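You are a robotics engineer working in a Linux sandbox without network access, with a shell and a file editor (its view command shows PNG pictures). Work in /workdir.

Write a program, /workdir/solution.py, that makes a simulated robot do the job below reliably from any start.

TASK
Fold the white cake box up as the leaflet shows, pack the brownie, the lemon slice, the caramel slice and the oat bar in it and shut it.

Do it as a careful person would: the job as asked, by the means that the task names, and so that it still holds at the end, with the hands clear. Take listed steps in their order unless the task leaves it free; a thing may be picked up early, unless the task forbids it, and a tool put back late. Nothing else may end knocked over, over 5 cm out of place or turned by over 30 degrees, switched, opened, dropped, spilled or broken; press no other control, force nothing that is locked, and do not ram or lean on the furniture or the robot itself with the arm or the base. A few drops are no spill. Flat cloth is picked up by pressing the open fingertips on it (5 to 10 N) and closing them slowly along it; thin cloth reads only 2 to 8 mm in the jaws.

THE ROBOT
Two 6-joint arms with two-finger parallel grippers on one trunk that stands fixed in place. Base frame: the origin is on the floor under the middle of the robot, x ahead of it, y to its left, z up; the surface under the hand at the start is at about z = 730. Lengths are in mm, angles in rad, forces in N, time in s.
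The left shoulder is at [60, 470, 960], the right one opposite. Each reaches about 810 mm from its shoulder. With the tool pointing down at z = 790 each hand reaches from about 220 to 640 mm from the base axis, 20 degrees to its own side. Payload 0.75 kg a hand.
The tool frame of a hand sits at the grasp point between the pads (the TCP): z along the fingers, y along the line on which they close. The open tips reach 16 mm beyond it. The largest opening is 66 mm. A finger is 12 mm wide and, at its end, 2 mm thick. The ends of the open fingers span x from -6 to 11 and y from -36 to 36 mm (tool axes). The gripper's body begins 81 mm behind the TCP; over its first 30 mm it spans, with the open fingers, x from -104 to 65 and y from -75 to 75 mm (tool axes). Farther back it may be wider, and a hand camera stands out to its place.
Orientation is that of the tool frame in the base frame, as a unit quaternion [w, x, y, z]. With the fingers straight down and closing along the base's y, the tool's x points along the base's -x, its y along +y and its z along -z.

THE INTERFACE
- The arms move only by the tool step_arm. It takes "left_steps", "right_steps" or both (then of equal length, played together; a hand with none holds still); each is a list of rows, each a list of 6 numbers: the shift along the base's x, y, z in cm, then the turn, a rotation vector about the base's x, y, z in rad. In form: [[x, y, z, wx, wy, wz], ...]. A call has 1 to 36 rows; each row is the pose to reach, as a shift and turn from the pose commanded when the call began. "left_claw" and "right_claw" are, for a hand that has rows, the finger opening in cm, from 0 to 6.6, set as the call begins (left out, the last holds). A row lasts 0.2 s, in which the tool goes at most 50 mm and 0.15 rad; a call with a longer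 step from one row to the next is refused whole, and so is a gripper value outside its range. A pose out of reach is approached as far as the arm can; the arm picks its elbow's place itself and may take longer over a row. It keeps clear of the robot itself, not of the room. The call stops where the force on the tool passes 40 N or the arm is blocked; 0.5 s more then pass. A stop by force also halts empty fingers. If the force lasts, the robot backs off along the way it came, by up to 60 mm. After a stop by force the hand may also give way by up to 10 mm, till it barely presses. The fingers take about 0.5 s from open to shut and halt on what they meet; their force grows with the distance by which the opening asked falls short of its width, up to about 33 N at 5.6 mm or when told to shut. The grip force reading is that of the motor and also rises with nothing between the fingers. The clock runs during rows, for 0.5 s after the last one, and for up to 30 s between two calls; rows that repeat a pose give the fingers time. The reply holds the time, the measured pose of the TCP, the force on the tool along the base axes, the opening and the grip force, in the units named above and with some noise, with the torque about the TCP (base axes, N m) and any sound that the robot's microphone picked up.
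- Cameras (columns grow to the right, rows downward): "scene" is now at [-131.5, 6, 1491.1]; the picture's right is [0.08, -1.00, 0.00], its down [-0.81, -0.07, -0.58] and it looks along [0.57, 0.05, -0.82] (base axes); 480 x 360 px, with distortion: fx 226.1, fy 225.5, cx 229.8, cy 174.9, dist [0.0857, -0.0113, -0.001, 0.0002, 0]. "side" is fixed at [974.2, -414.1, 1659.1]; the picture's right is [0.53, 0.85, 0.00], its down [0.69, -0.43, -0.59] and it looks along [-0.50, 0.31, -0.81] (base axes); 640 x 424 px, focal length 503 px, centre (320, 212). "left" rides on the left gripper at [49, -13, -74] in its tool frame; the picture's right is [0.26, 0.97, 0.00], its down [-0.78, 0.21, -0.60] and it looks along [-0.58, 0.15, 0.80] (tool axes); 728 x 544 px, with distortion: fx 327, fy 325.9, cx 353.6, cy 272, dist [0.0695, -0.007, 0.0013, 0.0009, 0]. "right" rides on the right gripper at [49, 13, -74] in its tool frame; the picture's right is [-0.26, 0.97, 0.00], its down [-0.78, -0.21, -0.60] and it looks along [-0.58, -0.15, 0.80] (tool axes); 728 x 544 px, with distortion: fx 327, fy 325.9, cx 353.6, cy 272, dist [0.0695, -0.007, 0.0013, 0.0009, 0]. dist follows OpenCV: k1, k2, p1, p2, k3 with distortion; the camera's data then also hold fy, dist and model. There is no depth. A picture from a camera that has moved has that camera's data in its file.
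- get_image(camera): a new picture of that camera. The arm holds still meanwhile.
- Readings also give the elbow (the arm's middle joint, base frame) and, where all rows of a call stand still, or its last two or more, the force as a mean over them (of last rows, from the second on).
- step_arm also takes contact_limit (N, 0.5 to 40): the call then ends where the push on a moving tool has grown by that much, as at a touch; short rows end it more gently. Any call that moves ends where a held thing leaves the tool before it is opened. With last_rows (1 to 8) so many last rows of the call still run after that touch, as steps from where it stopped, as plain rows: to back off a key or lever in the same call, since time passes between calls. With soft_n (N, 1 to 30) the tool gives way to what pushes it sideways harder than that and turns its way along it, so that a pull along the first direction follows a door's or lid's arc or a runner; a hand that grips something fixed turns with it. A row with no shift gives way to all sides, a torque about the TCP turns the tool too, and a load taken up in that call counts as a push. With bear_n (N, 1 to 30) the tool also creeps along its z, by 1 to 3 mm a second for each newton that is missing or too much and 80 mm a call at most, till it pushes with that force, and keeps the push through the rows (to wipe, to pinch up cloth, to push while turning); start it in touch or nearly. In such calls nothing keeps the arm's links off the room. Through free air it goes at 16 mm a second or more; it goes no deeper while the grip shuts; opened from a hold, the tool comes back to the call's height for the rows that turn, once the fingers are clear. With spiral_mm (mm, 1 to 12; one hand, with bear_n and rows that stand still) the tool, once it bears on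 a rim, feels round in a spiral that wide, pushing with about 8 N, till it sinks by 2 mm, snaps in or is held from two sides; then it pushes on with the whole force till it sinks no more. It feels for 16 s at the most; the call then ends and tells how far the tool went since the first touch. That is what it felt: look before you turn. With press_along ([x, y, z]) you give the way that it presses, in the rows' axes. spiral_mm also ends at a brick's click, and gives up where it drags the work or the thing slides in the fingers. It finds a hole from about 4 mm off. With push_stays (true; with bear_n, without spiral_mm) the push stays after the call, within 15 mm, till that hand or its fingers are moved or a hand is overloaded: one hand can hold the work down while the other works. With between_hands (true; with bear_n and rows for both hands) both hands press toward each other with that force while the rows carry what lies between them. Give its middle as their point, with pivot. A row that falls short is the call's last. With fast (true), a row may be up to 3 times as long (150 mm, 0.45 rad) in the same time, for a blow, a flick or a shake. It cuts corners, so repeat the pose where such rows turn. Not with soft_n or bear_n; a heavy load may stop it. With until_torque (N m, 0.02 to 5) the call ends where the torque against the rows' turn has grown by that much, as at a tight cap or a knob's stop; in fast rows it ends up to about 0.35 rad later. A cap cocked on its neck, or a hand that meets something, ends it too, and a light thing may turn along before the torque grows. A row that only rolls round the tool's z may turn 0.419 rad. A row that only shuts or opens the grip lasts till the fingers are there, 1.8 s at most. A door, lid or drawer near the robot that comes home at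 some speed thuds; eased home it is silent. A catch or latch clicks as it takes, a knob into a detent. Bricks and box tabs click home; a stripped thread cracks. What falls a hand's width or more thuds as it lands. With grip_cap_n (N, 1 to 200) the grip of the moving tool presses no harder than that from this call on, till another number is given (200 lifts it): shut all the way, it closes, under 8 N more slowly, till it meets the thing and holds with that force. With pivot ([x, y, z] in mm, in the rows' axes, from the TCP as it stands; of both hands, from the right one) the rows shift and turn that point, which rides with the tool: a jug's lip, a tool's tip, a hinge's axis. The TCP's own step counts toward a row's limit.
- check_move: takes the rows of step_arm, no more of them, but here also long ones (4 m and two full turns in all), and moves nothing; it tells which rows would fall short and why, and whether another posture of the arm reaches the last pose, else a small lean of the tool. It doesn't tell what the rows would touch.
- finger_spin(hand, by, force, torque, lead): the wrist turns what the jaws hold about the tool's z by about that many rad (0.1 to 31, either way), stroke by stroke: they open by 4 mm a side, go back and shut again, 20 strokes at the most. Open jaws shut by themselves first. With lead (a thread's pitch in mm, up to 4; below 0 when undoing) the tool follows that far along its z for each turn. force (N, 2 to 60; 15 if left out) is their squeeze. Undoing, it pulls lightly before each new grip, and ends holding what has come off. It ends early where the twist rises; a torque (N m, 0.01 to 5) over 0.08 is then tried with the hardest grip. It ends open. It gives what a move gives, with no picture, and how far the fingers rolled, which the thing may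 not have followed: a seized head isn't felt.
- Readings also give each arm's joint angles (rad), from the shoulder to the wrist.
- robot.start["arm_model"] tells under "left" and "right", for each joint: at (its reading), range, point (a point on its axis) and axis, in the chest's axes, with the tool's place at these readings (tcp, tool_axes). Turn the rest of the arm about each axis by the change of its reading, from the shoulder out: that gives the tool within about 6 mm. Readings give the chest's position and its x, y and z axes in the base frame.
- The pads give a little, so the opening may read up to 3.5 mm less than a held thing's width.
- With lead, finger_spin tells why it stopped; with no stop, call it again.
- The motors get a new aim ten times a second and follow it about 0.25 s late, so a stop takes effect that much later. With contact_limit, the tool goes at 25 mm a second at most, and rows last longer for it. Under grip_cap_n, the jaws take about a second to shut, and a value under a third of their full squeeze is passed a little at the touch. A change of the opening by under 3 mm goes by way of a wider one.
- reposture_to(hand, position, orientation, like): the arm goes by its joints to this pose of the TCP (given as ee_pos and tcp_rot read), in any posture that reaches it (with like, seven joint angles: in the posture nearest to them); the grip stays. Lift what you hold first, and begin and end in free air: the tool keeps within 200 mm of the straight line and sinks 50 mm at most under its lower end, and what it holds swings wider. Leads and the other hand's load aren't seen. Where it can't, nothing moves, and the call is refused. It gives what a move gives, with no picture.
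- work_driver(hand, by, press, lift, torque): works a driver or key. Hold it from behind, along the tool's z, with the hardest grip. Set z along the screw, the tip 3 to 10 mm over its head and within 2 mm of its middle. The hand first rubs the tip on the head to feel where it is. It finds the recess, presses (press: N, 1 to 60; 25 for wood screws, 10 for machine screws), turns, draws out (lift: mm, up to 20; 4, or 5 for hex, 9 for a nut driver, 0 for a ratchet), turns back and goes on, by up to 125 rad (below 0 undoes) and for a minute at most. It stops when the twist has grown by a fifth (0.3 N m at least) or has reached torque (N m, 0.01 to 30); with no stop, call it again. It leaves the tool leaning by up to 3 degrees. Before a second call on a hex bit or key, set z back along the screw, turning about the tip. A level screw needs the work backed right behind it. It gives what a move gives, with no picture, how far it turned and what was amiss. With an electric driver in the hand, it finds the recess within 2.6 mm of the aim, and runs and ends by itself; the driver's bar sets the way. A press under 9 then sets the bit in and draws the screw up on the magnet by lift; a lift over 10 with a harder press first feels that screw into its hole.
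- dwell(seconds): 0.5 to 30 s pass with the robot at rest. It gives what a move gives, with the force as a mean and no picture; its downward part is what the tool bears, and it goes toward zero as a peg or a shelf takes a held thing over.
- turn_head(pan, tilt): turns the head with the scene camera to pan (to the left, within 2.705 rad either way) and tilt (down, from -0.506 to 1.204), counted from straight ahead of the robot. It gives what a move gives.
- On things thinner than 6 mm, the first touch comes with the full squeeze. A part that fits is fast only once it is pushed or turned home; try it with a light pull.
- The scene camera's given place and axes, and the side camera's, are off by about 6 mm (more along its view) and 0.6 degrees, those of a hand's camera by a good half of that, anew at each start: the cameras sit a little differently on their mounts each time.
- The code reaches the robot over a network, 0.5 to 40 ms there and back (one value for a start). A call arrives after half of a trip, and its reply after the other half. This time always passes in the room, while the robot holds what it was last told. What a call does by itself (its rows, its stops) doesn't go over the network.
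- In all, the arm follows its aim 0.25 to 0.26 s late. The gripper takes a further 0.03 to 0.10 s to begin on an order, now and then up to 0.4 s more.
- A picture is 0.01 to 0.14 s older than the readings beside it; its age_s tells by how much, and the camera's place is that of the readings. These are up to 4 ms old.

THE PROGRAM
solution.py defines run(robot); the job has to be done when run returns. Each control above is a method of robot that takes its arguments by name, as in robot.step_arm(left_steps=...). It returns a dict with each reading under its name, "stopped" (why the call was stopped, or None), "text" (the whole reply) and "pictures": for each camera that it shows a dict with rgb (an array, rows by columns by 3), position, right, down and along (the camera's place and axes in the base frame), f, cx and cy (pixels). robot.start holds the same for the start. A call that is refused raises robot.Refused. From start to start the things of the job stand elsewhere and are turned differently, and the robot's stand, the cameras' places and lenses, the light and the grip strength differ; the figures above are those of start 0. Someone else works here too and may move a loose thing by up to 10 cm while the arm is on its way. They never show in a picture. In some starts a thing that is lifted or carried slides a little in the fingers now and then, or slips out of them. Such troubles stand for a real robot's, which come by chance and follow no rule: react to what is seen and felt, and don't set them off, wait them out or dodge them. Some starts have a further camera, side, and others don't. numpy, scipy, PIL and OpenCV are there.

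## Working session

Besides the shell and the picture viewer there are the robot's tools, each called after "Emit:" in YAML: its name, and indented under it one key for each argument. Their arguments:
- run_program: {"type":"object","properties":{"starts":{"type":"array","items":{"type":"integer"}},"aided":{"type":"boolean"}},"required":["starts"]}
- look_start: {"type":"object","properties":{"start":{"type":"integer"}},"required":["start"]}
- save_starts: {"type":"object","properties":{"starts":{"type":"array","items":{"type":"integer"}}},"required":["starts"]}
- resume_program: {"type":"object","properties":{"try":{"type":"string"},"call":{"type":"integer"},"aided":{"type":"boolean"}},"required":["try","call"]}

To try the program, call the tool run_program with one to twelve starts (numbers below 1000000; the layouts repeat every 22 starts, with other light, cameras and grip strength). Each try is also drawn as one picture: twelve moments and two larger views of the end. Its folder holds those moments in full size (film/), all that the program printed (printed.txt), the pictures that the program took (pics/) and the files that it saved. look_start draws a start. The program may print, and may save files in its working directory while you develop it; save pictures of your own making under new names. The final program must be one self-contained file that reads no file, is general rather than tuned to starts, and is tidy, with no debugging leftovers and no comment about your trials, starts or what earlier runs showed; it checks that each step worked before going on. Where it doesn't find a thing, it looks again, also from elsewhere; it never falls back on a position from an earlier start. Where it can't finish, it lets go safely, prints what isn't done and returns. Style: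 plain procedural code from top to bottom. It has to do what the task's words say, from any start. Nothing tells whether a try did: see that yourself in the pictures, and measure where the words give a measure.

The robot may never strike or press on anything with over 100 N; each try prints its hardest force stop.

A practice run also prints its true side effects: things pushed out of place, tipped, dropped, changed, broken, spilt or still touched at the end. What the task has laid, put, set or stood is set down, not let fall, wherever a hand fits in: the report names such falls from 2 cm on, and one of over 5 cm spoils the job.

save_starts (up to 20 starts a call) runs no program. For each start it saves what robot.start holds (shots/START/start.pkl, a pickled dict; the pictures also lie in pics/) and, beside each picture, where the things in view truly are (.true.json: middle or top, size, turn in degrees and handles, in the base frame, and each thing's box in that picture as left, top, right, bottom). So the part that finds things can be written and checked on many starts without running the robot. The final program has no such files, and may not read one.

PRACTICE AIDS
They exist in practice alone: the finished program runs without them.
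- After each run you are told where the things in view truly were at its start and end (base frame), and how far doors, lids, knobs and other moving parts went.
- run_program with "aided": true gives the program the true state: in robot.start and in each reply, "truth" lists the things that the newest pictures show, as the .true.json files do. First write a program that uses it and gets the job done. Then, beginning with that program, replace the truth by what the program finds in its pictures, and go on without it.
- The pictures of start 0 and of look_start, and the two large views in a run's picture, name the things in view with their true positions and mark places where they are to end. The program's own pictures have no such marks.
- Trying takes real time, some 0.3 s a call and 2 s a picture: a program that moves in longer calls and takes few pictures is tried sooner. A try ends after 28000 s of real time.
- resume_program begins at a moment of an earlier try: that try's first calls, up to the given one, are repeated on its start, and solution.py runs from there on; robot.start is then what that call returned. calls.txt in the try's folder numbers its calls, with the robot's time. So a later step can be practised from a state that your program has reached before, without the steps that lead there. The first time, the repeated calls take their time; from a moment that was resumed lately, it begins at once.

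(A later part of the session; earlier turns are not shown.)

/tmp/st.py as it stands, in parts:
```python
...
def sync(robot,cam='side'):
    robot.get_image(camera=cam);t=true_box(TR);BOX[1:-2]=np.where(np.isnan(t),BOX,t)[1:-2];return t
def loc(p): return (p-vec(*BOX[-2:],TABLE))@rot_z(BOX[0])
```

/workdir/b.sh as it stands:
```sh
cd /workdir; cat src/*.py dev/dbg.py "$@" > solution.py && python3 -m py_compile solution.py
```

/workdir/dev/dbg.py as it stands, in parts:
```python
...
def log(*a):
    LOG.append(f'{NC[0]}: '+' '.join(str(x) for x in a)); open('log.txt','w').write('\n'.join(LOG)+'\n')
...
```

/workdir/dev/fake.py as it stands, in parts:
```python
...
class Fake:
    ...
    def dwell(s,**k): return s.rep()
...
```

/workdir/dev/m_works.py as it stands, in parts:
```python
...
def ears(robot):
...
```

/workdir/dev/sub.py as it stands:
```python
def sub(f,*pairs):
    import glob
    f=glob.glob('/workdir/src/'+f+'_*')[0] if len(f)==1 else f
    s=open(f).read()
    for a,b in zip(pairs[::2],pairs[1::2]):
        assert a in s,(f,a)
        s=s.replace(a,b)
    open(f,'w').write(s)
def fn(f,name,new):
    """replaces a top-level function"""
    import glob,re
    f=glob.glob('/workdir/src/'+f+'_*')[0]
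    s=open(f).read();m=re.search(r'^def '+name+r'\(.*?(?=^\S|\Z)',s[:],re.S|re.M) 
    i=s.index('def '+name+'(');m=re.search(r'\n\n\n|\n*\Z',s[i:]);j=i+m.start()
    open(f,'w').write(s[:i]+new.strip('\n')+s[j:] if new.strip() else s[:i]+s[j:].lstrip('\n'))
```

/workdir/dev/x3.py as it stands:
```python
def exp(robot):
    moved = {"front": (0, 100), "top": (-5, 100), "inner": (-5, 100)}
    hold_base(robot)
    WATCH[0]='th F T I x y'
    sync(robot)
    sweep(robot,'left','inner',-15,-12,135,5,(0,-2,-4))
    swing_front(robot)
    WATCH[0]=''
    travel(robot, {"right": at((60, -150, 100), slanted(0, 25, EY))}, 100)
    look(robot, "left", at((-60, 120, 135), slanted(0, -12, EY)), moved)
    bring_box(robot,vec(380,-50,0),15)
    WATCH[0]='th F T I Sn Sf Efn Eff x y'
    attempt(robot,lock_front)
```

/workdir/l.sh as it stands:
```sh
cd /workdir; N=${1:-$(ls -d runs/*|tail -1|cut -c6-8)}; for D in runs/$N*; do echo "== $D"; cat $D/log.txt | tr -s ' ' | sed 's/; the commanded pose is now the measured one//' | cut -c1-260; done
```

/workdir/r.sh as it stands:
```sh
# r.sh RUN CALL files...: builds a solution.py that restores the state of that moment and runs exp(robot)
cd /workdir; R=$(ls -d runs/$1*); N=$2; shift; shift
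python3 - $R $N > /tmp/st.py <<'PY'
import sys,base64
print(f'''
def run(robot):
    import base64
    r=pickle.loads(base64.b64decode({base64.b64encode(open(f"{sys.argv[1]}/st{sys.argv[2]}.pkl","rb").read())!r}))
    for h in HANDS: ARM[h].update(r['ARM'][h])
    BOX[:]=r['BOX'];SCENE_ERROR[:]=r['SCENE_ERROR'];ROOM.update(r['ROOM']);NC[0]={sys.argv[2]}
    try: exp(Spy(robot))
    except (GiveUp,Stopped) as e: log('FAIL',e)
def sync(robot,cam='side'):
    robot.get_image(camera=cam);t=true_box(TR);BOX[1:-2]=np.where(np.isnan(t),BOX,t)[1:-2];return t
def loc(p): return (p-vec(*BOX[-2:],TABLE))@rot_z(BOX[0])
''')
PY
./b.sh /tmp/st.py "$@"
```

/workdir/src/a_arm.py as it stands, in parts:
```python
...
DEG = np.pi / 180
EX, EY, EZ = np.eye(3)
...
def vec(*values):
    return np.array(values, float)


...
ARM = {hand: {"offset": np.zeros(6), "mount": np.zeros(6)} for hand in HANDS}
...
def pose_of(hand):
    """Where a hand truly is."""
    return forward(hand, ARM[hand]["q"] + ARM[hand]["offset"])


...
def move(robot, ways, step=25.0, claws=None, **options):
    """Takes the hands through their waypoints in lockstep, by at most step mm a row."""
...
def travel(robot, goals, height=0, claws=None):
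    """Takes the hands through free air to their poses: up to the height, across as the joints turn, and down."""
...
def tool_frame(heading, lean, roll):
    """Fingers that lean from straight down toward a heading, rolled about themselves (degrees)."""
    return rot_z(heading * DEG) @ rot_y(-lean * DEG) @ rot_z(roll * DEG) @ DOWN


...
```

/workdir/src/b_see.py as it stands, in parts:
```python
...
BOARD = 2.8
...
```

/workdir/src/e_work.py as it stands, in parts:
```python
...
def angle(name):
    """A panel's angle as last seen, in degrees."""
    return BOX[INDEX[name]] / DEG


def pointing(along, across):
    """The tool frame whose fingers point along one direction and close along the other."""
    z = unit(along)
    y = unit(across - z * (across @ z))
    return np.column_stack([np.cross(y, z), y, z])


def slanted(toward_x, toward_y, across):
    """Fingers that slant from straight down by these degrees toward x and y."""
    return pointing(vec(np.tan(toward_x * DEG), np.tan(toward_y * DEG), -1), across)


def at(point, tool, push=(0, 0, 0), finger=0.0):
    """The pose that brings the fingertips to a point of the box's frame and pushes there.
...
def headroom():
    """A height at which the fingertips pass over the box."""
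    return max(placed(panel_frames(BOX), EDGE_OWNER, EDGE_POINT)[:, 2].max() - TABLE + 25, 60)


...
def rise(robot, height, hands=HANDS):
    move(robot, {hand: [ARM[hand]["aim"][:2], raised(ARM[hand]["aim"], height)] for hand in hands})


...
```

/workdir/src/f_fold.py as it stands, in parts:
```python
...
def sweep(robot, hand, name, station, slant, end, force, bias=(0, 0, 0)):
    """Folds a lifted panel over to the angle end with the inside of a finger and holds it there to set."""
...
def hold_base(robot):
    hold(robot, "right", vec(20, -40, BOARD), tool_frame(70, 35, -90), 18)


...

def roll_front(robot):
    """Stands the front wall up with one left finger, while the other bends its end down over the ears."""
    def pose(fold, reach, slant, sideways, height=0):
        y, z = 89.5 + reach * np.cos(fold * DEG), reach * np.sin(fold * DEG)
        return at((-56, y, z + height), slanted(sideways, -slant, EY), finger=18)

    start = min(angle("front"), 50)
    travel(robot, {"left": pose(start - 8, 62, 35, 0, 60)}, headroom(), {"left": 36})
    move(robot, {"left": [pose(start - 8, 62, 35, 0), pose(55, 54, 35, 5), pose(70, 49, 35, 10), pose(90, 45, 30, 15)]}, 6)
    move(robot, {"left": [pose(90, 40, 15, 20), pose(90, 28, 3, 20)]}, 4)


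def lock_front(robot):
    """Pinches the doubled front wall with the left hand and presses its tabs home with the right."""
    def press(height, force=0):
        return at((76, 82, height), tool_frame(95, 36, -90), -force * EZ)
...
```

Emit:
resume_program:
  try: "074_start123"
  call: 189
  aided: true

```text
start 123: the program ran to its end; ended at 562 s after 23 calls; force stops 1, the hardest at 40 N; side effects: none; picture: runs/075_start123/film.png
truly, at the start (base frame, mm): white cake box middle [426.0, -54.0, 731.0], turned -171.0 degrees; brownie middle [276.0, 260.0, 746.0], turned -93.0 degrees; white cake box inside top [426.0, -56.0, 733.0], turned -171.0 degrees; lemon slice middle [348.0, 259.0, 744.0], turned -98.0 degrees; caramel slice middle [420.0, 253.0, 745.0], turned -100.0 degrees; oat bar middle [491.0, 239.0, 745.0], turned -94.0 degrees; small steel tray middle [383.0, 252.0, 735.0], turned -96.0 degrees; chimney biscuit middle [468.0, 478.0, 766.0], turned -90.0 degrees; white cake box right front ear middle [282.0, 36.0, 731.0], turned to -0.0 degrees (shut 90.0, open 0.0); white cake box right side middle [300.0, -75.0, 731.0], turned to 0.0 degrees (shut 90.0, open 0.0); forked tree biscuit middle [516.0, 478.0, 776.0], turned -90.0 degrees; white cake box inner wall middle [398.0, 113.0, 731.0], turned to -0.0 degrees (shut 90.0, open 0.0); white cake box front wall middle [407.0, 57.0, 731.0], turned to -0.0 degrees (shut 90.0, open 0.0); forked tree biscuit middle [564.0, 478.0, 776.0], turned -90.0 degrees; white cake box wall top middle [402.0, 85.0, 731.0], turned to -0.0 degrees (shut 90.0, open 0.0); white cake box right back ear middle [319.0, -185.0, 731.0], turned to 0.0 degrees (shut 90.0, open 0.0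)
truly, at the end (base frame, mm): white cake box middle [360.0, -155.0, 731.0], turned -173.0 degrees; brownie middle [276.0, 260.0, 746.0], turned -93.0 degrees; white cake box inside top [360.0, -157.0, 733.0], turned -173.0 degrees; lemon slice middle [348.0, 259.0, 744.0], turned -98.0 degrees; caramel slice middle [420.0, 253.0, 745.0], turned -100.0 degrees; oat bar middle [491.0, 239.0, 745.0], turned -94.0 degrees; white cake box inner wall middle [343.0, -9.0, 787.0], turned to 19.0 degrees (shut 90.0, open 0.0); white cake box wall top middle [345.0, -25.0, 764.0], turned to 1.4 degrees (shut 90.0, open 0.0); white cake box front wall middle [347.0, -49.0, 747.0], turned to 36.1 degrees (shut 90.0, open 0.0); white cake box left back ear middle [444.0, -231.0, 759.0], turned to 85.3 degrees (shut 90.0, open 0.0); white cake box back wall middle [373.0, -267.0, 732.0], turned to 0.2 degrees (shut 90.0, open 0.0); white cake box right front ear middle [277.0, -79.0, 758.0], turned to 85.8 degrees (shut 90.0, open 0.0); white cake box left side middle [463.0, -143.0, 757.0], turned to 86.3 degrees (shut 90.0, open 0.0); white cake box right back ear middle [297.0, -249.0, 758.0], turned to 86.0 degrees (shut 90.0, open 0.0); white cake box left front ear middle [423.0, -61.0, 759.0], turned to 84.7 degrees (shut 90.0, open 0.0); white cake box right side middle [258.0, -167.0, 757.0], turned to 87.4 degrees (shut 90.0, open 0.0)
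truly, parts that move: white cake box right front ear turns from 90 (shut) to 0 (open) degrees: -0 at the start, -30.7 to 148.6 on the way, 85.8 at the end; white cake box right side turns from 90 (shut) to 0 (open) degrees: 0 at the start, 0 to 148.9 on the way, 87.4 at the end; white cake box inner wall turns from 90 (shut) to 0 (open) degrees: -0 at the start, -0 to 41.6 on the way, 19 at the end; white cake box front wall turns from 90 (shut) to 0 (open) degrees: -0 at the start, -0.4 to 66.2 on the way, 36.1 at the end; white cake box wall top turns from 90 (shut) to 0 (open) degrees: -0 at the start, -1 to 12.3 on the way, 1.4 at the end; white cake box right back ear turns from 90 (shut) to 0 (open) degrees: 0 at the start, -31.1 to 151.3 on the way, 86 at the end; white cake box back wall turns from 90 (shut) to 0 (open) degrees: -0 at the start, -0.2 to 2.8 on the way, 0.2 at the end; white cake box left front ear turns from 90 (shut) to 0 (open) degrees: 0 at the start, -27.8 to 150.4 on the way, 84.7 at the end
```

```bash
cd /workdir && ./l.sh
```

```text
== runs/075_start123
194: th6 F0 T-0 I14 x361 y-158 l:w66
196: th6 F45 T6 I22 x361 y-158 l:w66
199: th6 F37 T3 I18 x361 y-158 l:w66
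201: th6 F24 T1 I16 x361 y-158 l:w60
203: th6 F24 T1 I16 x361 y-158 l:w60
205: th6 F19 T12 I42 x361 y-158 l:w3
207: th7 F65 T1 I14 x361 y-154 l:w2
210: th7 F46 T4 I26 x361 y-154 l:w2
211: STOP stopped in row 2 (right hand): the force on the tool passed its limit at 40 N (the readings are from after the stop); the commanded pose is now the me
212: th7 F36 T1 I19 x360 y-155 l:w66
212: FAIL stopped in row 2 (right hand): the force on the tool passed its limit at 40 N (the readings are from after the stop)
```

```bash
cd /workdir && python3 - <<'EOF'
import sys;sys.path.insert(0,'dev')
from sub import *
fn('f','swing_front','''
def swing_front(robot, front, end):
    """Takes the end of the front wall in the left hand, and brings the wall and the end to these slopes."""
    def pose(wall, slope, back=0, way=None, force=0):
        ray, along, off = (vec(0, np.cos(a * DEG), np.sin(a * DEG)) for a in (wall, slope, slope if way is None else way))
        return at(vec(-40, 86.6, BOARD / 2) + 58 * ray + 22 * along + back * off, pointing(-along, EY), -force * EZ)

    lies = angle("front") + angle("top") + angle("inner")
    start = max(angle("front"), 5), np.clip(lies, 50, 80)
    hold_base(robot)
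    travel(robot, {"left": pose(*start, 35, lies)}, 70, {"left": 60})
    move(robot, {"left": [pose(*start)]}, 6)
    move(robot, {"left": [pose(*start)] * 5}, claws={"left": 0}, grip_cap_n=200)
    move(robot, {"left": [pose(*stage, force=5 * (front == 0)) for stage in np.linspace(start, (front, end), 12)]})
    robot.dwell(seconds=10)
    eased = 0.6 * front, end - 20
    move(robot, {"left": [pose(0.8 * front, end - 10), pose(*eased)]}, 8)
    move(robot, {"left": [pose(*eased)] * 3 + [pose(*eased, 55, 80)]}, 10, {"left": 66})
''')
sub('f',"tool_frame(70, 35, -90), 18","tool_frame(70, 35, -90), 13")
sub('dev/x3.py',"    sweep(","    swing_front(robot,0,92);sync(robot)\n    sweep(","    swing_front(robot)\n","    sync(robot);swing_front(robot,78,82)\n")
EOF
./r.sh 074 189 dev/x3.py
```

```text
(no output)
```

Emit:
resume_program:
  try: "074_start123"
  call: 189
  aided: true

```text
start 123: the program ran to its end; ended at 636 s after 70 calls; force stops 0; side effects: none; picture: runs/076_start123/film.png
truly, at the start (base frame, mm): white cake box middle [426.0, -54.0, 731.0], turned -171.0 degrees; brownie middle [276.0, 260.0, 746.0], turned -93.0 degrees; white cake box inside top [426.0, -56.0, 733.0], turned -171.0 degrees; lemon slice middle [348.0, 259.0, 744.0], turned -98.0 degrees; caramel slice middle [420.0, 253.0, 745.0], turned -100.0 degrees; oat bar middle [491.0, 239.0, 745.0], turned -94.0 degrees; small steel tray middle [383.0, 252.0, 735.0], turned -96.0 degrees; chimney biscuit middle [468.0, 478.0, 766.0], turned -90.0 degrees; white cake box right front ear middle [282.0, 36.0, 731.0], turned to -0.0 degrees (shut 90.0, open 0.0); white cake box right side middle [300.0, -75.0, 731.0], turned to 0.0 degrees (shut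 90.0, open 0.0); forked tree biscuit middle [516.0, 478.0, 776.0], turned -90.0 degrees; white cake box inner wall middle [398.0, 113.0, 731.0], turned to -0.0 degrees (shut 90.0, open 0.0); white cake box front wall middle [407.0, 57.0, 731.0], turned to -0.0 degrees (shut 90.0, open 0.0); forked tree biscuit middle [564.0, 478.0, 776.0], turned -90.0 degrees; white cake box wall top middle [402.0, 85.0, 731.0], turned to -0.0 degrees (shut 90.0, open 0.0); white cake box right back ear middle [319.0, -185.0, 731.0], turned to 0.0 degrees (shut 90.0, open 0.0)
truly, at the end (base frame, mm): white cake box middle [382.0, -48.0, 731.0], turned 180.0 degrees; brownie middle [276.0, 260.0, 746.0], turned -93.0 degrees; white cake box inside top [382.0, -50.0, 733.0], turned 180.0 degrees; lemon slice middle [348.0, 259.0, 744.0], turned -98.0 degrees; caramel slice middle [420.0, 253.0, 745.0], turned -100.0 degrees; oat bar middle [491.0, 239.0, 745.0], turned -94.0 degrees; white cake box left front ear middle [456.0, 37.0, 759.0], turned to 84.7 degrees (shut 90.0, open 0.0); white cake box right front ear middle [309.0, 37.0, 758.0], turned to 85.8 degrees (shut 90.0, open 0.0); white cake box left side middle [485.0, -49.0, 757.0], turned to 85.8 degrees (shut 90.0, open 0.0); white cake box inner wall middle [382.0, 107.0, 767.0], turned to 44.4 degrees (shut 90.0, open 0.0); white cake box front wall middle [382.0, 63.0, 738.0], turned to 14.5 degrees (shut 90.0, open 0.0); white cake box right side middle [280.0, -48.0, 757.0], turned to 88.8 degrees (shut 90.0, open 0.0); white cake box wall top middle [382.0, 91.0, 745.0], turned to -0.3 degrees (shut 90.0, open 0.0); white cake box left back ear middle [457.0, -134.0, 759.0], turned to 85.3 degrees (shut 90.0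, open 0.0); white cake box right back ear middle [308.0, -133.0, 758.0], turned to 86.0 degrees (shut 90.0, open 0.0); white cake box back wall middle [381.0, -161.0, 731.0], turned to 0.0 degrees (shut 90.0, open 0.0)
truly, parts that move: white cake box right front ear turns from 90 (shut) to 0 (open) degrees: -0 at the start, -0 to 89.6 on the way, 85.8 at the end; white cake box right side turns from 90 (shut) to 0 (open) degrees: 0 at the start, 0 to 89.3 on the way, 88.8 at the end; white cake box inner wall turns from 90 (shut) to 0 (open) degrees: -0 at the start, -0 to 139.5 on the way, 44.4 at the end; white cake box front wall turns from 90 (shut) to 0 (open) degrees: -0 at the start, -0.4 to 74.2 on the way, 14.5 at the end; white cake box wall top turns from 90 (shut) to 0 (open) degrees: -0 at the start, -2.4 to 10.1 on the way, -0.3 at the end; white cake box right back ear turns from 90 (shut) to 0 (open) degrees: 0 at the start, 0 to 86.1 on the way, 86 at the end; white cake box left front ear turns from 90 (shut) to 0 (open) degrees: 84.4 at the start, 84.4 to 87.7 on the way, 84.7 at the end; white cake box left side turns from 90 (shut) to 0 (open) degrees: 87.7 at the start, 85.8 to 89.4 on the way, 85.8 at the end
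```

```bash
cd /workdir && ./l.sh
```

```text
== runs/076_start123
194: th6 F0 T-0 I14 x361 y-158 l:w60
196: th6 F1 T0 I14 x361 y-158 l:w61
198: th6 F6 T10 I32 x361 y-158 l:w2
200: th6 F-0 T10 I80 x361 y-158 l:w2
203: th6 F2 T5 I64 x361 y-158 l:w2
205: th6 F1 T1 I47 x361 y-158 l:w66
208: th6 F1 T1 I47 x361 y-158 l:w66
210: th6 F-0 T9 I138 x362 y-158 l:w66
213: th6 F0 T1 I83 x362 y-158 l:w66
216: th6 F0 T1 I83 x362 y-158 l:w60
218: th6 F0 T1 I83 x362 y-158 l:w60
220: th6 F0 T-0 I80 x362 y-158 l:w2
222: th7 F71 T-2 I21 x363 y-158 l:w3
225: th7 F45 T-2 I21 x363 y-158 l:w2
227: th7 F41 T-1 I37 x363 y-158 l:w66
230: see th=6 F=5 I=82 Sn=87 Efn=86 Ebn=87 Sf=87 Eff=85 Ebf=85 x=360 y=-160 | err F-36 I+45
230: carry_box
237: see F=40 I=34 Sn=87 Efn=87 Ebn=86 Sf=87 Eff=86 Ebf=85 x=381 y=-50 | err 
237: lock_front
239: th0 F40 I37 Sn87 Efn86 Sf88 Eff85 x381 y-49 r:w0
241: th0 F40 I37 Sn87 Efn86 Sf88 Eff85 x382 y-48 r:w0
243: th0 F40 T-1 I37 Sn87 Efn86 Sf88 Eff85 x382 y-48 l:w36
245: th0 F14 T-0 I44 Sn87 Efn86 Sf88 Eff85 x382 y-48 l:w36
247: th0 F14 T-0 I44 Sn87 Efn86 Sf88 Eff85 x382 y-48 l:w36
249: th0 F14 T-0 I44 Sn89 Efn90 Sf88 Eff85 x383 y-48 l:w2
251: th0 F15 T-0 I44 Sn89 Efn89 Sf88 Eff85 x382 y-48 r:w0
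253: th0 F15 T-0 I44 Sn89 Efn89 Sf86 Eff85 x382 y-48 r:w0
255: th0 F15 T-0 I44 Sn89 Efn89 Sf86 Eff85 x382 y-48 l:w2
257: th0 F15 T-0 I44 Sn89 Efn86 Sf86 Eff85 x382 y-48 l:w50
259: th0 F15 T-0 I44 Sn89 Efn86 Sf86 Eff85 x382 y-48 l:w50 r:w0
```

```bash
cd /workdir && python3 - <<'EOF'
import sys;sys.path.insert(0,'dev')
from sub import *
fn('f','roll_front','''
def roll_front(robot):
    """Stands the front wall up with one left finger; then the other bends its end down over the ears."""
    def pose(y, z, slant, sideways=0, opening=66):
        return at((-56, y, z), slanted(sideways, -slant, EY), finger=opening / 2)

    start = angle("front") * DEG
    y, z = 97 + 58 * np.cos(start), max(58 * np.sin(start) - 9, 3)
    overhang = max(52 * np.cos(start + (angle("top") + angle("inner")) * DEG), 0)
    travel(robot, {"left": pose(y + overhang, z + 30, 47)}, headroom(), {"left": 66})
    move(robot, {"left": [pose(y, z, 47), pose(y - 18, z, 47)] + [
        pose(88 + 46 * np.cos(fold), 46 * np.sin(fold), 45) for fold in np.linspace(np.arctan2(z, y - 106), np.pi / 2, 10)]}, 8)
    move(robot, {"left": [pose(88, 46, 45, 0, 34)] * 2}, claws={"left": 34})
    move(robot, {"left": [pose(88, 38, 25, 15, 34), pose(88, 28, 3, 20, 34)]}, 3)
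''')
sub('f',"eased = 0.6 * front, end - 20\n    move(robot, {\"left\": [pose(0.8 * front, end - 10), pose(*eased)]}, 8)","eased = 0.6 * front, end - 20 * (front == 0)\n    move(robot, {\"left\": [pose(*eased)]}, 4)","np.clip(lies, 50, 80)","np.clip(lies, 50, end)")
sub('dev/x3.py',"78,82","32,92")
EOF
./r.sh 074 189 dev/x3.py
```

```text
(no output)
```

Emit:
resume_program:
  try: "074_start123"
  call: 189
  aided: true

```text
start 123: the program ran to its end; ended at 638 s after 72 calls; force stops 0; side effects: none; picture: runs/077_start123/film.png
truly, at the start (base frame, mm): white cake box middle [426.0, -54.0, 731.0], turned -171.0 degrees; brownie middle [276.0, 260.0, 746.0], turned -93.0 degrees; white cake box inside top [426.0, -56.0, 733.0], turned -171.0 degrees; lemon slice middle [348.0, 259.0, 744.0], turned -98.0 degrees; caramel slice middle [420.0, 253.0, 745.0], turned -100.0 degrees; oat bar middle [491.0, 239.0, 745.0], turned -94.0 degrees; small steel tray middle [383.0, 252.0, 735.0], turned -96.0 degrees; chimney biscuit middle [468.0, 478.0, 766.0], turned -90.0 degrees; white cake box right front ear middle [282.0, 36.0, 731.0], turned to -0.0 degrees (shut 90.0, open 0.0); white cake box right side middle [300.0, -75.0, 731.0], turned to 0.0 degrees (shut 90.0, open 0.0); forked tree biscuit middle [516.0, 478.0, 776.0], turned -90.0 degrees; white cake box inner wall middle [398.0, 113.0, 731.0], turned to -0.0 degrees (shut 90.0, open 0.0); white cake box front wall middle [407.0, 57.0, 731.0], turned to -0.0 degrees (shut 90.0, open 0.0); forked tree biscuit middle [564.0, 478.0, 776.0], turned -90.0 degrees; white cake box wall top middle [402.0, 85.0, 731.0], turned to -0.0 degrees (shut 90.0, open 0.0); white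 cake box right back ear middle [319.0, -185.0, 731.0], turned to 0.0 degrees (shut 90.0, open 0.0)
truly, at the end (base frame, mm): white cake box middle [402.0, -38.0, 731.0], turned -172.0 degrees; brownie middle [276.0, 260.0, 746.0], turned -93.0 degrees; white cake box inside top [402.0, -40.0, 733.0], turned -172.0 degrees; lemon slice middle [348.0, 259.0, 744.0], turned -98.0 degrees; caramel slice middle [420.0, 253.0, 745.0], turned -100.0 degrees; oat bar middle [491.0, 239.0, 745.0], turned -94.0 degrees; white cake box inner wall middle [388.0, 59.0, 786.0], turned to 83.2 degrees (shut 90.0, open 0.0); white cake box right front ear middle [317.0, 36.0, 758.0], turned to 85.7 degrees (shut 90.0, open 0.0); white cake box left front ear middle [462.0, 57.0, 758.0], turned to 85.0 degrees (shut 90.0, open 0.0); white cake box wall top middle [384.0, 81.0, 773.0], turned to 24.9 degrees (shut 90.0, open 0.0); white cake box left side middle [503.0, -24.0, 757.0], turned to 87.6 degrees (shut 90.0, open 0.0); white cake box front wall middle [387.0, 64.0, 751.0], turned to 49.1 degrees (shut 90.0, open 0.0); white cake box right side middle [300.0, -53.0, 757.0], turned to 88.2 degrees (shut 90.0, open 0.0); white cake box left back ear middle [487.0, -113.0, 758.0], turned to 85.2 degrees (shut 90.0, open 0.0); white cake box right back ear middle [341.0, -133.0, 758.0], turned to 85.8 degrees (shut 90.0, open 0.0); white cake box back wall middle [418.0, -150.0, 732.0], turned to 0.0 degrees (shut 90.0, open 0.0)
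truly, parts that move: white cake box right front ear turns from 90 (shut) to 0 (open) degrees: -0 at the start, -0 to 90 on the way, 85.7 at the end; white cake box right side turns from 90 (shut) to 0 (open) degrees: 0 at the start, 0 to 88.3 on the way, 88.2 at the end; white cake box inner wall turns from 90 (shut) to 0 (open) degrees: -0 at the start, -0 to 138.9 on the way, 83.2 at the end; white cake box front wall turns from 90 (shut) to 0 (open) degrees: -0 at the start, -0.4 to 90.6 on the way, 49.1 at the end; white cake box wall top turns from 90 (shut) to 0 (open) degrees: -0 at the start, -0.4 to 56.7 on the way, 24.9 at the end; white cake box right back ear turns from 90 (shut) to 0 (open) degrees: 0 at the start, 0 to 86.1 on the way, 85.8 at the end; white cake box left front ear turns from 90 (shut) to 0 (open) degrees: 84.4 at the start, 84.4 to 90 on the way, 85 at the end; white cake box left side turns from 90 (shut) to 0 (open) degrees: 87.7 at the start, 86.1 to 89.5 on the way, 87.6 at the end
```

```bash
cd /workdir && ./l.sh | tail -22
```

```text
216: th6 F1 T1 I82 x362 y-157 l:w60
218: th6 F1 T1 I82 x362 y-157 l:w60
220: th6 F-0 T1 I84 x362 y-157 l:w2
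222: th6 F19 T0 I74 x362 y-157 l:w2
225: th6 F13 T1 I79 x362 y-157 l:w2
227: th6 F7 T1 I79 x362 y-157 l:w66
230: see th=6 F=6 I=81 Sn=87 Efn=85 Ebn=88 Sf=88 Eff=85 Ebf=84 x=360 y=-159 | err 
230: carry_box
237: see F=7 I=80 Sn=88 Efn=86 Ebn=86 Sf=87 Eff=86 Ebf=85 x=381 y=-49 | err 
237: lock_front
239: th0 F7 I79 Sn88 Efn85 Sf88 Eff84 x381 y-49 r:w0
241: th0 F7 I79 Sn88 Efn85 Sf88 Eff84 x382 y-48 r:w0
243: th0 F7 T1 I79 Sn88 Efn85 Sf88 Eff84 x382 y-48 l:w66
245: th0 F81 T1 I79 Sn87 Efn89 Sf86 Eff88 x382 y-48 l:w66
247: th1 F83 T1 I79 Sn87 Efn89 Sf86 Eff89 x383 y-49 l:w34
249: th1 F90 T6 I129 Sn87 Efn90 Sf87 Eff90 x383 y-49 l:w34
251: th1 F90 T26 I130 Sn88 Efn90 Sf87 Eff90 x383 y-48 l:w18
253: th0 F90 T45 I125 Sn88 Efn90 Sf88 Eff90 x382 y-46 r:w0
255: th1 F91 T56 I122 Sn88 Efn90 Sf88 Eff90 x383 y-47 r:w0
257: th1 F90 T57 I121 Sn88 Efn90 Sf88 Eff90 x383 y-47 l:w9
259: th0 F89 T40 I115 Sn88 Efn90 Sf88 Eff90 x383 y-47 l:w50
261: th8 F49 T25 I83 Sn88 Efn86 Sf88 Eff85 x402 y-38 l:w50 r:w0
```

```bash
cd /workdir && cat > dev/x4.py <<'EOF'
def exp(robot):
    def press(height, force=0):
        return at((76, 81, height), tool_frame(95, 36, -90), -force * EZ)
    def pinch(z,f=0): return at((-56, 83.2, z), slanted(20, 0, EY),-f*EZ)
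    def st(): log('      ',loc(pose_of('left')[0]),ARM['left']['force'],loc(pose_of('right')[0]),ARM['right']['force'])
    hold_base(robot);roll_front(robot)
    move(robot, {"left": [pinch(30)] * 6}, claws={"left": 0}, grip_cap_n=10)
    WATCH[0]='F T I'
    travel(robot, {"right": press(66)}, 80, {"right": 0})
    move(robot, {"right": [press(56, force) for force in (0, 10, 10, 18, 18)]}, 3);st()
    move(robot, {"right": [press(56, force) for force in (25,25)]}, 3);st()
    move(robot, {"left": [pinch(30,6),pinch(26,12),pinch(24,12)]},2);st()
    move(robot, {"left": [pinch(20,16)]*2},2);st()
    move(robot, {"right": [press(54, force) for force in (29,29)]}, 3);st()
    move(robot, {"left": [pinch(20)] * 3}, claws={"left": 30}, grip_cap_n=200)
    rise(robot,100,['right'])
EOF
./r.sh 077 237 dev/x4.py
```

```text
(no output)
```

Emit:
resume_program:
  try: "077_start123"
  call: 237
  aided: true

```text
start 123: the program ran to its end; ended at 640 s after 23 calls; force stops 0; side effects: bake box front is still touched; bake box inner is still touched; picture: runs/078_start123/film.png
truly, at the start (base frame, mm): white cake box middle [426.0, -54.0, 731.0], turned -171.0 degrees; brownie middle [276.0, 260.0, 746.0], turned -93.0 degrees; white cake box inside top [426.0, -56.0, 733.0], turned -171.0 degrees; lemon slice middle [348.0, 259.0, 744.0], turned -98.0 degrees; caramel slice middle [420.0, 253.0, 745.0], turned -100.0 degrees; oat bar middle [491.0, 239.0, 745.0], turned -94.0 degrees; small steel tray middle [383.0, 252.0, 735.0], turned -96.0 degrees; chimney biscuit middle [468.0, 478.0, 766.0], turned -90.0 degrees; white cake box right front ear middle [282.0, 36.0, 731.0], turned to -0.0 degrees (shut 90.0, open 0.0); white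 cake box right side middle [300.0, -75.0, 731.0], turned to 0.0 degrees (shut 90.0, open 0.0); forked tree biscuit middle [516.0, 478.0, 776.0], turned -90.0 degrees; white cake box inner wall middle [398.0, 113.0, 731.0], turned to -0.0 degrees (shut 90.0, open 0.0); white cake box front wall middle [407.0, 57.0, 731.0], turned to -0.0 degrees (shut 90.0, open 0.0); forked tree biscuit middle [564.0, 478.0, 776.0], turned -90.0 degrees; white cake box wall top middle [402.0, 85.0, 731.0], turned to -0.0 degrees (shut 90.0, open 0.0); white cake box right back ear middle [319.0, -185.0, 731.0], turned to 0.0 degrees (shut 90.0, open 0.0)
truly, at the end (base frame, mm): white cake box middle [392.0, -34.0, 732.0], turned -176.0 degrees; brownie middle [276.0, 260.0, 746.0], turned -93.0 degrees; white cake box inside top [392.0, -36.0, 734.0], turned -176.0 degrees; lemon slice middle [348.0, 259.0, 744.0], turned -98.0 degrees; caramel slice middle [420.0, 253.0, 745.0], turned -100.0 degrees; oat bar middle [491.0, 239.0, 745.0], turned -94.0 degrees; white cake box right front ear middle [314.0, 44.0, 759.0], turned to 89.5 degrees (shut 90.0, open 0.0); white cake box inner wall middle [387.0, 37.0, 768.0], turned to 117.6 degrees (shut 90.0, open 0.0); white cake box front wall middle [386.0, 53.0, 759.0], turned to 88.5 degrees (shut 90.0, open 0.0); white cake box wall top middle [386.0, 51.0, 787.0], turned to 33.4 degrees (shut 90.0, open 0.0); white cake box right side middle [290.0, -41.0, 758.0], turned to 89.2 degrees (shut 90.0, open 0.0); white cake box left front ear middle [459.0, 54.0, 759.0], turned to 89.5 degrees (shut 90.0, open 0.0); white cake box left side middle [494.0, -28.0, 758.0], turned to 88.7 degrees (shut 90.0, open 0.0); white cake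 box right back ear middle [324.0, -124.0, 757.0], turned to 85.8 degrees (shut 90.0, open 0.0); white cake box left back ear middle [471.0, -115.0, 758.0], turned to 85.2 degrees (shut 90.0, open 0.0); white cake box back wall middle [399.0, -146.0, 732.0], turned to 0.6 degrees (shut 90.0, open 0.0)
truly, parts that move: white cake box right front ear turns from 90 (shut) to 0 (open) degrees: -0 at the start, -0 to 90 on the way, 89.5 at the end; white cake box right side turns from 90 (shut) to 0 (open) degrees: 0 at the start, 0 to 89.3 on the way, 89.2 at the end; white cake box inner wall turns from 90 (shut) to 0 (open) degrees: -0 at the start, -0 to 138.9 on the way, 117.6 at the end; white cake box front wall turns from 90 (shut) to 0 (open) degrees: -0 at the start, -0.4 to 90.6 on the way, 88.5 at the end; white cake box wall top turns from 90 (shut) to 0 (open) degrees: -0 at the start, -0.4 to 54.4 on the way, 33.4 at the end; white cake box right back ear turns from 90 (shut) to 0 (open) degrees: 0 at the start, 0 to 86.1 on the way, 85.8 at the end; white cake box left front ear turns from 90 (shut) to 0 (open) degrees: 84.4 at the start, 84.4 to 90 on the way, 89.5 at the end; white cake box left side turns from 90 (shut) to 0 (open) degrees: 87.7 at the start, 86.2 to 89.5 on the way, 88.7 at the end
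```

```bash
cd /workdir && ./l.sh | tail -22
```

```text
== runs/078_start123
246: F90 T12 I135 r:w0
248: F90 T14 I135 r:w0
248: [-58.1 77.9 34.7] [ 0.8 -4.4 0.5] [77.7 82.6 58.3] [-2.4 -2.5 24. ]
250: F90 T19 I134 r:w0
250: [-56.3 79.5 34.6] [ 3.4 -8.4 1.3] [64.1 57.3 3.7] [1.1 2.2 8.7]
252: F90 T31 I131 l:w17
252: [-56.5 80.5 26.4] [ 1.5 -3.7 15.4] [64.1 57.3 3.6] [2.9 1.3 8.6]
254: F91 T48 I125 l:w13
254: [-59. 83.9 11.8] [ 1.2 -2.4 11.1] [63.9 57.4 3.6] [1.2 1.3 7.6]
256: F91 T54 I123 r:w0
256: [-59.1 85.4 10.6] [ 2. -4.7 9.4] [63.9 57.5 3.6] [4.1 1.5 5.3]
258: F88 T34 I117 l:w30
260: F88 T33 I118 r:w0
```

```bash
cd /workdir && wc -l src/*.py dev/dbg.py && cat src/a_arm.py
```

```text
  253 src/a_arm.py
  346 src/b_see.py
  148 src/c_cal.py
   58 src/d_cake.py
  167 src/e_work.py
  230 src/f_fold.py
  109 src/g_pack.py
   73 src/h_run.py
   56 dev/dbg.py
 1440 total
"""Fold the cake box, pack the four cakes in it and shut it.

Lengths are in mm and angles in rad. A hand's pose is the point midway between the
ends of its fingers together with the rotation matrix of its tool frame.
"""
import itertools

import cv2
import numpy as np
from scipy.ndimage import gaussian_filter, map_coordinates
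from scipy.spatial.transform import Rotation

DEG = np.pi / 180
EX, EY, EZ = np.eye(3)
HANDS = ("left", "right")
SIGN = {"left": 1.0, "right": -1.0}
TABLE = 730.0


class GiveUp(Exception):
    """A step could not be finished."""


class Stopped(Exception):
    """The robot cut a move short."""


def vec(*values):
    return np.array(values, float)


def unit(v):
    return v / np.linalg.norm(v)


def wrap(angle):
    return (angle + np.pi) % (2 * np.pi) - np.pi


def rot(vector):
    return cv2.Rodrigues(np.asarray(vector, float))[0]


def rotvec(matrix):
    return Rotation.from_matrix(matrix).as_rotvec()


def rot_y(angle):
    c, s = np.cos(angle), np.sin(angle)
    return np.array([[c, 0, s], [0, 1, 0], [-s, 0, c]])


def rot_z(angle):
    c, s = np.cos(angle), np.sin(angle)
    return np.array([[c, -s, 0], [s, c, 0], [0, 0, 1]])


# ---------------------------------------------------------------- the arms

SHOULDER = {hand: vec(60, 470 * SIGN[hand], 960) for hand in HANDS}
UPPER_ARM = vec(59.55, 0, 300)
FOREARM = 300.0
WRIST_TO_TCP = 200.0
TIP = vec(4, 0, 16)
STIFFNESS = vec(80, 230, 230, 30, 60, 15)
DOWN = np.diag([-1.0, 1, -1])

# Corners of the hand, from the fingertips in the tool's axes.
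HAND_CORNERS = np.array([(x, way * y, z) for way in (1, -1) for x, y, z in (
    (0, 36, 0), (0, 75, -97), (62, 40, -77), (-108, 25, -97), (-108, 25, -150), (0, 50, -250))], float)

# Per arm: its readings, the pose last aimed at and the one commanded for it, and how far the
# true joints (offset) and the camera (mount) are from the read ones.
ARM = {hand: {"offset": np.zeros(6), "mount": np.zeros(6)} for hand in HANDS}
SOUNDS = []


def forward(hand, q):
    """The pose of a hand at the joint angles q."""
    upper = rot_z(q[0]) @ rot_y(q[1])
    fore = upper @ rot_y(q[2])
    tool = fore @ rot_z(q[3]) @ rot_y(q[4]) @ rot_z(q[5])
    wrist = SHOULDER[hand] + upper @ UPPER_ARM + fore[:, 2] * FOREARM
    return wrist + tool @ (TIP + EZ * WRIST_TO_TCP), tool


def inverse(hand, point, tool):
    """The joint angles for a pose, with the elbow up and the wrist bent down."""
    wrist = point - tool @ (TIP + EZ * WRIST_TO_TCP) - SHOULDER[hand]
    upper, crook = np.linalg.norm(UPPER_ARM), np.arctan2(UPPER_ARM[0], UPPER_ARM[2])
    bend = np.arccos(np.clip((wrist @ wrist - upper**2 - FOREARM**2) / (2 * upper * FOREARM), -1, 1))
    heading = np.arctan2(wrist[1], wrist[0])
    lean = (np.arctan2(np.hypot(wrist[0], wrist[1]), wrist[2])
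            - np.arctan2(FOREARM * np.sin(bend), upper + FOREARM * np.cos(bend)))
    m = (rot_z(heading) @ rot_y(lean + bend)).T @ tool
    return vec(heading, lean - crook, bend + crook, np.arctan2(m[1, 2], m[0, 2]),
               np.arccos(np.clip(m[2, 2], -1, 1)), np.arctan2(m[2, 1], -m[2, 0]))


def slack(q):
    """How far the joints sag beyond their command, and the half width of their dead band."""
    fore = rot_y(q[1] + q[2])
    wrist = fore @ rot_z(q[3])
    along = (wrist @ rot_y(q[4]))[:, 2]
    moment = vec(-along[1], along[0], 0)
    sag = vec(0, 0.987 * np.sin(q[1] + 0.196) + 0.55 * fore[0, 2] + 0.05 * along[0],
              0.527 * fore[0, 2] + 0.2 * along[0], 0.6 * moment @ fore[:, 2],
              0.3 * moment @ wrist[:, 1] + 0.05, 0)
    band = vec(0.233, 0.231 + 0.431 * sag[1], 0.487, 0.11, 0.11, 0.37)
    return sag * DEG, band * DEG


def read(reply):
    """Takes the readings of a reply over."""
    for hand in HANDS:
        w, x, y, z = reply[hand + "_tcp_rot"]
        tool = Rotation.from_quat([x, y, z, w]).as_matrix()
        ARM[hand]["q"] = inverse(hand, reply[hand + "_ee_pos"] + tool @ TIP, tool)
        ARM[hand]["width"] = reply[hand + "_width"]
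        ARM[hand]["force"] = np.array(reply[hand + "_wrist_force"])
        ARM[hand]["torque"] = np.array(reply[hand + "_torque"])
        ARM[hand]["grip"] = reply[hand + "_grip_force"]
    SOUNDS.extend(line for line in reply["text"].splitlines() if "heard" in line)


def pose_of(hand):
    """Where a hand truly is."""
    return forward(hand, ARM[hand]["q"] + ARM[hand]["offset"])


def reposture(robot, hand, point, tool):
    """Sends an arm to a pose by its joints, after which its commanded pose is known."""
    x, y, z, w = Rotation.from_matrix(tool).as_quat()
    read(robot.reposture_to(hand=hand, position=(point - tool @ TIP).tolist(), orientation=[w, x, y, z]))
    ARM[hand]["command"] = point, tool
    ARM[hand]["unsure"] = False
    ARM[hand]["aim"] = pose_of(hand)


def jacobian(hand, q):
    """How far the fingertips go (m) and turn (rad) for each rad of each joint."""
    point, tool = forward(hand, q)
    moved = [forward(hand, q + step) for step in np.eye(6) * 1e-5]
    return np.array([np.r_[(p - point) / 1000, rotvec(r @ tool.T)] for p, r in moved]).T * 1e5


def commands_for(hand, poses):
    """The poses to command so that the hand, for all its sag and friction, follows the given ones.

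    A third item in a pose is the force with which the fingertips are to push there.
    """
    arm = ARM[hand]
    sag, band = slack(arm["q"])
    lead = np.clip(wrap(inverse(hand, *arm["command"]) + sag - arm["q"]) / band, -1, 1)
    last = arm["q"]
    commands = []
    for pose in poses:
        q = inverse(hand, *pose[:2]) - arm["offset"]
        sag, band = slack(q)
        lead = np.clip(lead + wrap(q - last) / (0.12 * band + 0.02 * DEG), -1, 1)
        strain = jacobian(hand, q).T @ pose[2] / STIFFNESS if len(pose) > 2 else 0
        commands.append(forward(hand, q - sag + lead * band + strain))
        last = q
    return commands


def rows_between(starts, goals, step, turn):
    """Evenly spaced poses of each hand from its start to its goal."""
    rows = 1 + int(max(max(np.linalg.norm(goals[hand][0] - starts[hand][0]) / step,
                           np.linalg.norm(rotvec(goals[hand][1] @ starts[hand][1].T)) / turn) for hand in goals))
    return [{hand: between(starts[hand], goals[hand], (row + 1) / rows) for hand in goals} for row in range(rows)]


def play(robot, paths, claws=None, **options):
    """Takes the hands through their poses, one pose a row; claws are openings in mm."""
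    rows = [{hand: ARM[hand]["command"] for hand in paths}]
    for goals in zip(*(commands_for(hand, poses) for hand, poses in paths.items())):
        rows += rows_between(rows[-1], dict(zip(paths, goals)), 45, 0.14)
    commands = {hand: [row[hand][:2] for row in rows[1:]] for hand in paths}
    for first in range(0, len(rows) - 1, 36):
        call = dict(options)
        for hand in paths:
            point, tool = ARM[hand]["command"]
            part = commands[hand][first:first + 36]
            call[hand + "_steps"] = [np.r_[(p - r @ TIP - point + tool @ TIP) / 10, rotvec(r @ tool.T)].tolist()
                                     for p, r in part]
            if claws and hand in claws and first == 0:
                call[hand + "_claw"] = claws[hand] / 10
        reply = robot.step_arm(**call)
        read(reply)
        for hand in paths:
            ARM[hand]["command"] = commands[hand][first:first + 36][-1]
            ARM[hand]["aim"] = paths[hand][-1]
        if reply["stopped"] or "out of reach" in reply["text"]:
            for hand in HANDS:
                ARM[hand]["command"] = forward(hand, ARM[hand]["q"] - 0.6 * slack(ARM[hand]["q"])[0])
                ARM[hand]["aim"] = pose_of(hand)
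                ARM[hand]["unsure"] = True
            raise Stopped(reply["stopped"] or "out of reach")


def between(a, b, share):
    pushes = [pose[2] if len(pose) > 2 else np.zeros(6) for pose in (a, b)]
    return (a[0] + (b[0] - a[0]) * share, rot(rotvec(b[1] @ a[1].T) * share) @ a[1],
            pushes[0] + (pushes[1] - pushes[0]) * share)


def move(robot, ways, step=25.0, claws=None, **options):
    """Takes the hands through their waypoints in lockstep, by at most step mm a row."""
    paths = {hand: [] for hand in ways}
    last = {hand: ARM[hand]["aim"] for hand in ways}
    for index in range(max(len(way) for way in ways.values())):
        goal = {hand: way[min(index, len(way) - 1)] for hand, way in ways.items()}
        rows = 1 + int(max(max(np.linalg.norm(goal[hand][0] - last[hand][0]) / step,
                               np.linalg.norm(rotvec(goal[hand][1] @ last[hand][1].T)) / 0.09)
                           for hand in ways))
        for hand in ways:
            paths[hand] += [between(last[hand], goal[hand], (row + 1) / rows) for row in range(rows)]
        last = goal
    play(robot, paths, claws, **options)


def raised(pose, height):
    """The pose, lifted if need be to this height over the table."""
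    return vec(*pose[0][:2], max(pose[0][2], TABLE + height)), pose[1]


def travel(robot, goals, height=0, claws=None):
    """Takes the hands through free air to their poses: up to the height, across as the joints turn, and down."""
    ways = {}
    for hand, goal in goals.items():
        start, end = raised(ARM[hand]["aim"], height), raised(goal, height)
        joints = np.linspace(inverse(hand, *start), inverse(hand, *end), 6)[1:-1]
        heights = np.linspace(start[0][2], end[0][2], 6)[1:-1] - TABLE
        ways[hand] = [start] + [raised(forward(hand, q), z) for q, z in zip(joints, heights)] + [end, goal, goal]
    move(robot, ways, 35, claws)


def tool_frame(heading, lean, roll):
    """Fingers that lean from straight down toward a heading, rolled about themselves (degrees)."""
    return rot_z(heading * DEG) @ rot_y(-lean * DEG) @ rot_z(roll * DEG) @ DOWN


def stretch(hand, point, tool):
    """How far the wrist is from the shoulder at a pose."""
    return np.linalg.norm(point - tool @ (TIP + EZ * WRIST_TO_TCP) - SHOULDER[hand])


def parked(hand):
    """A pose that leaves the scene camera's view of the table free."""
    return vec(380, 400 * SIGN[hand], TABLE + 240), DOWN
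```

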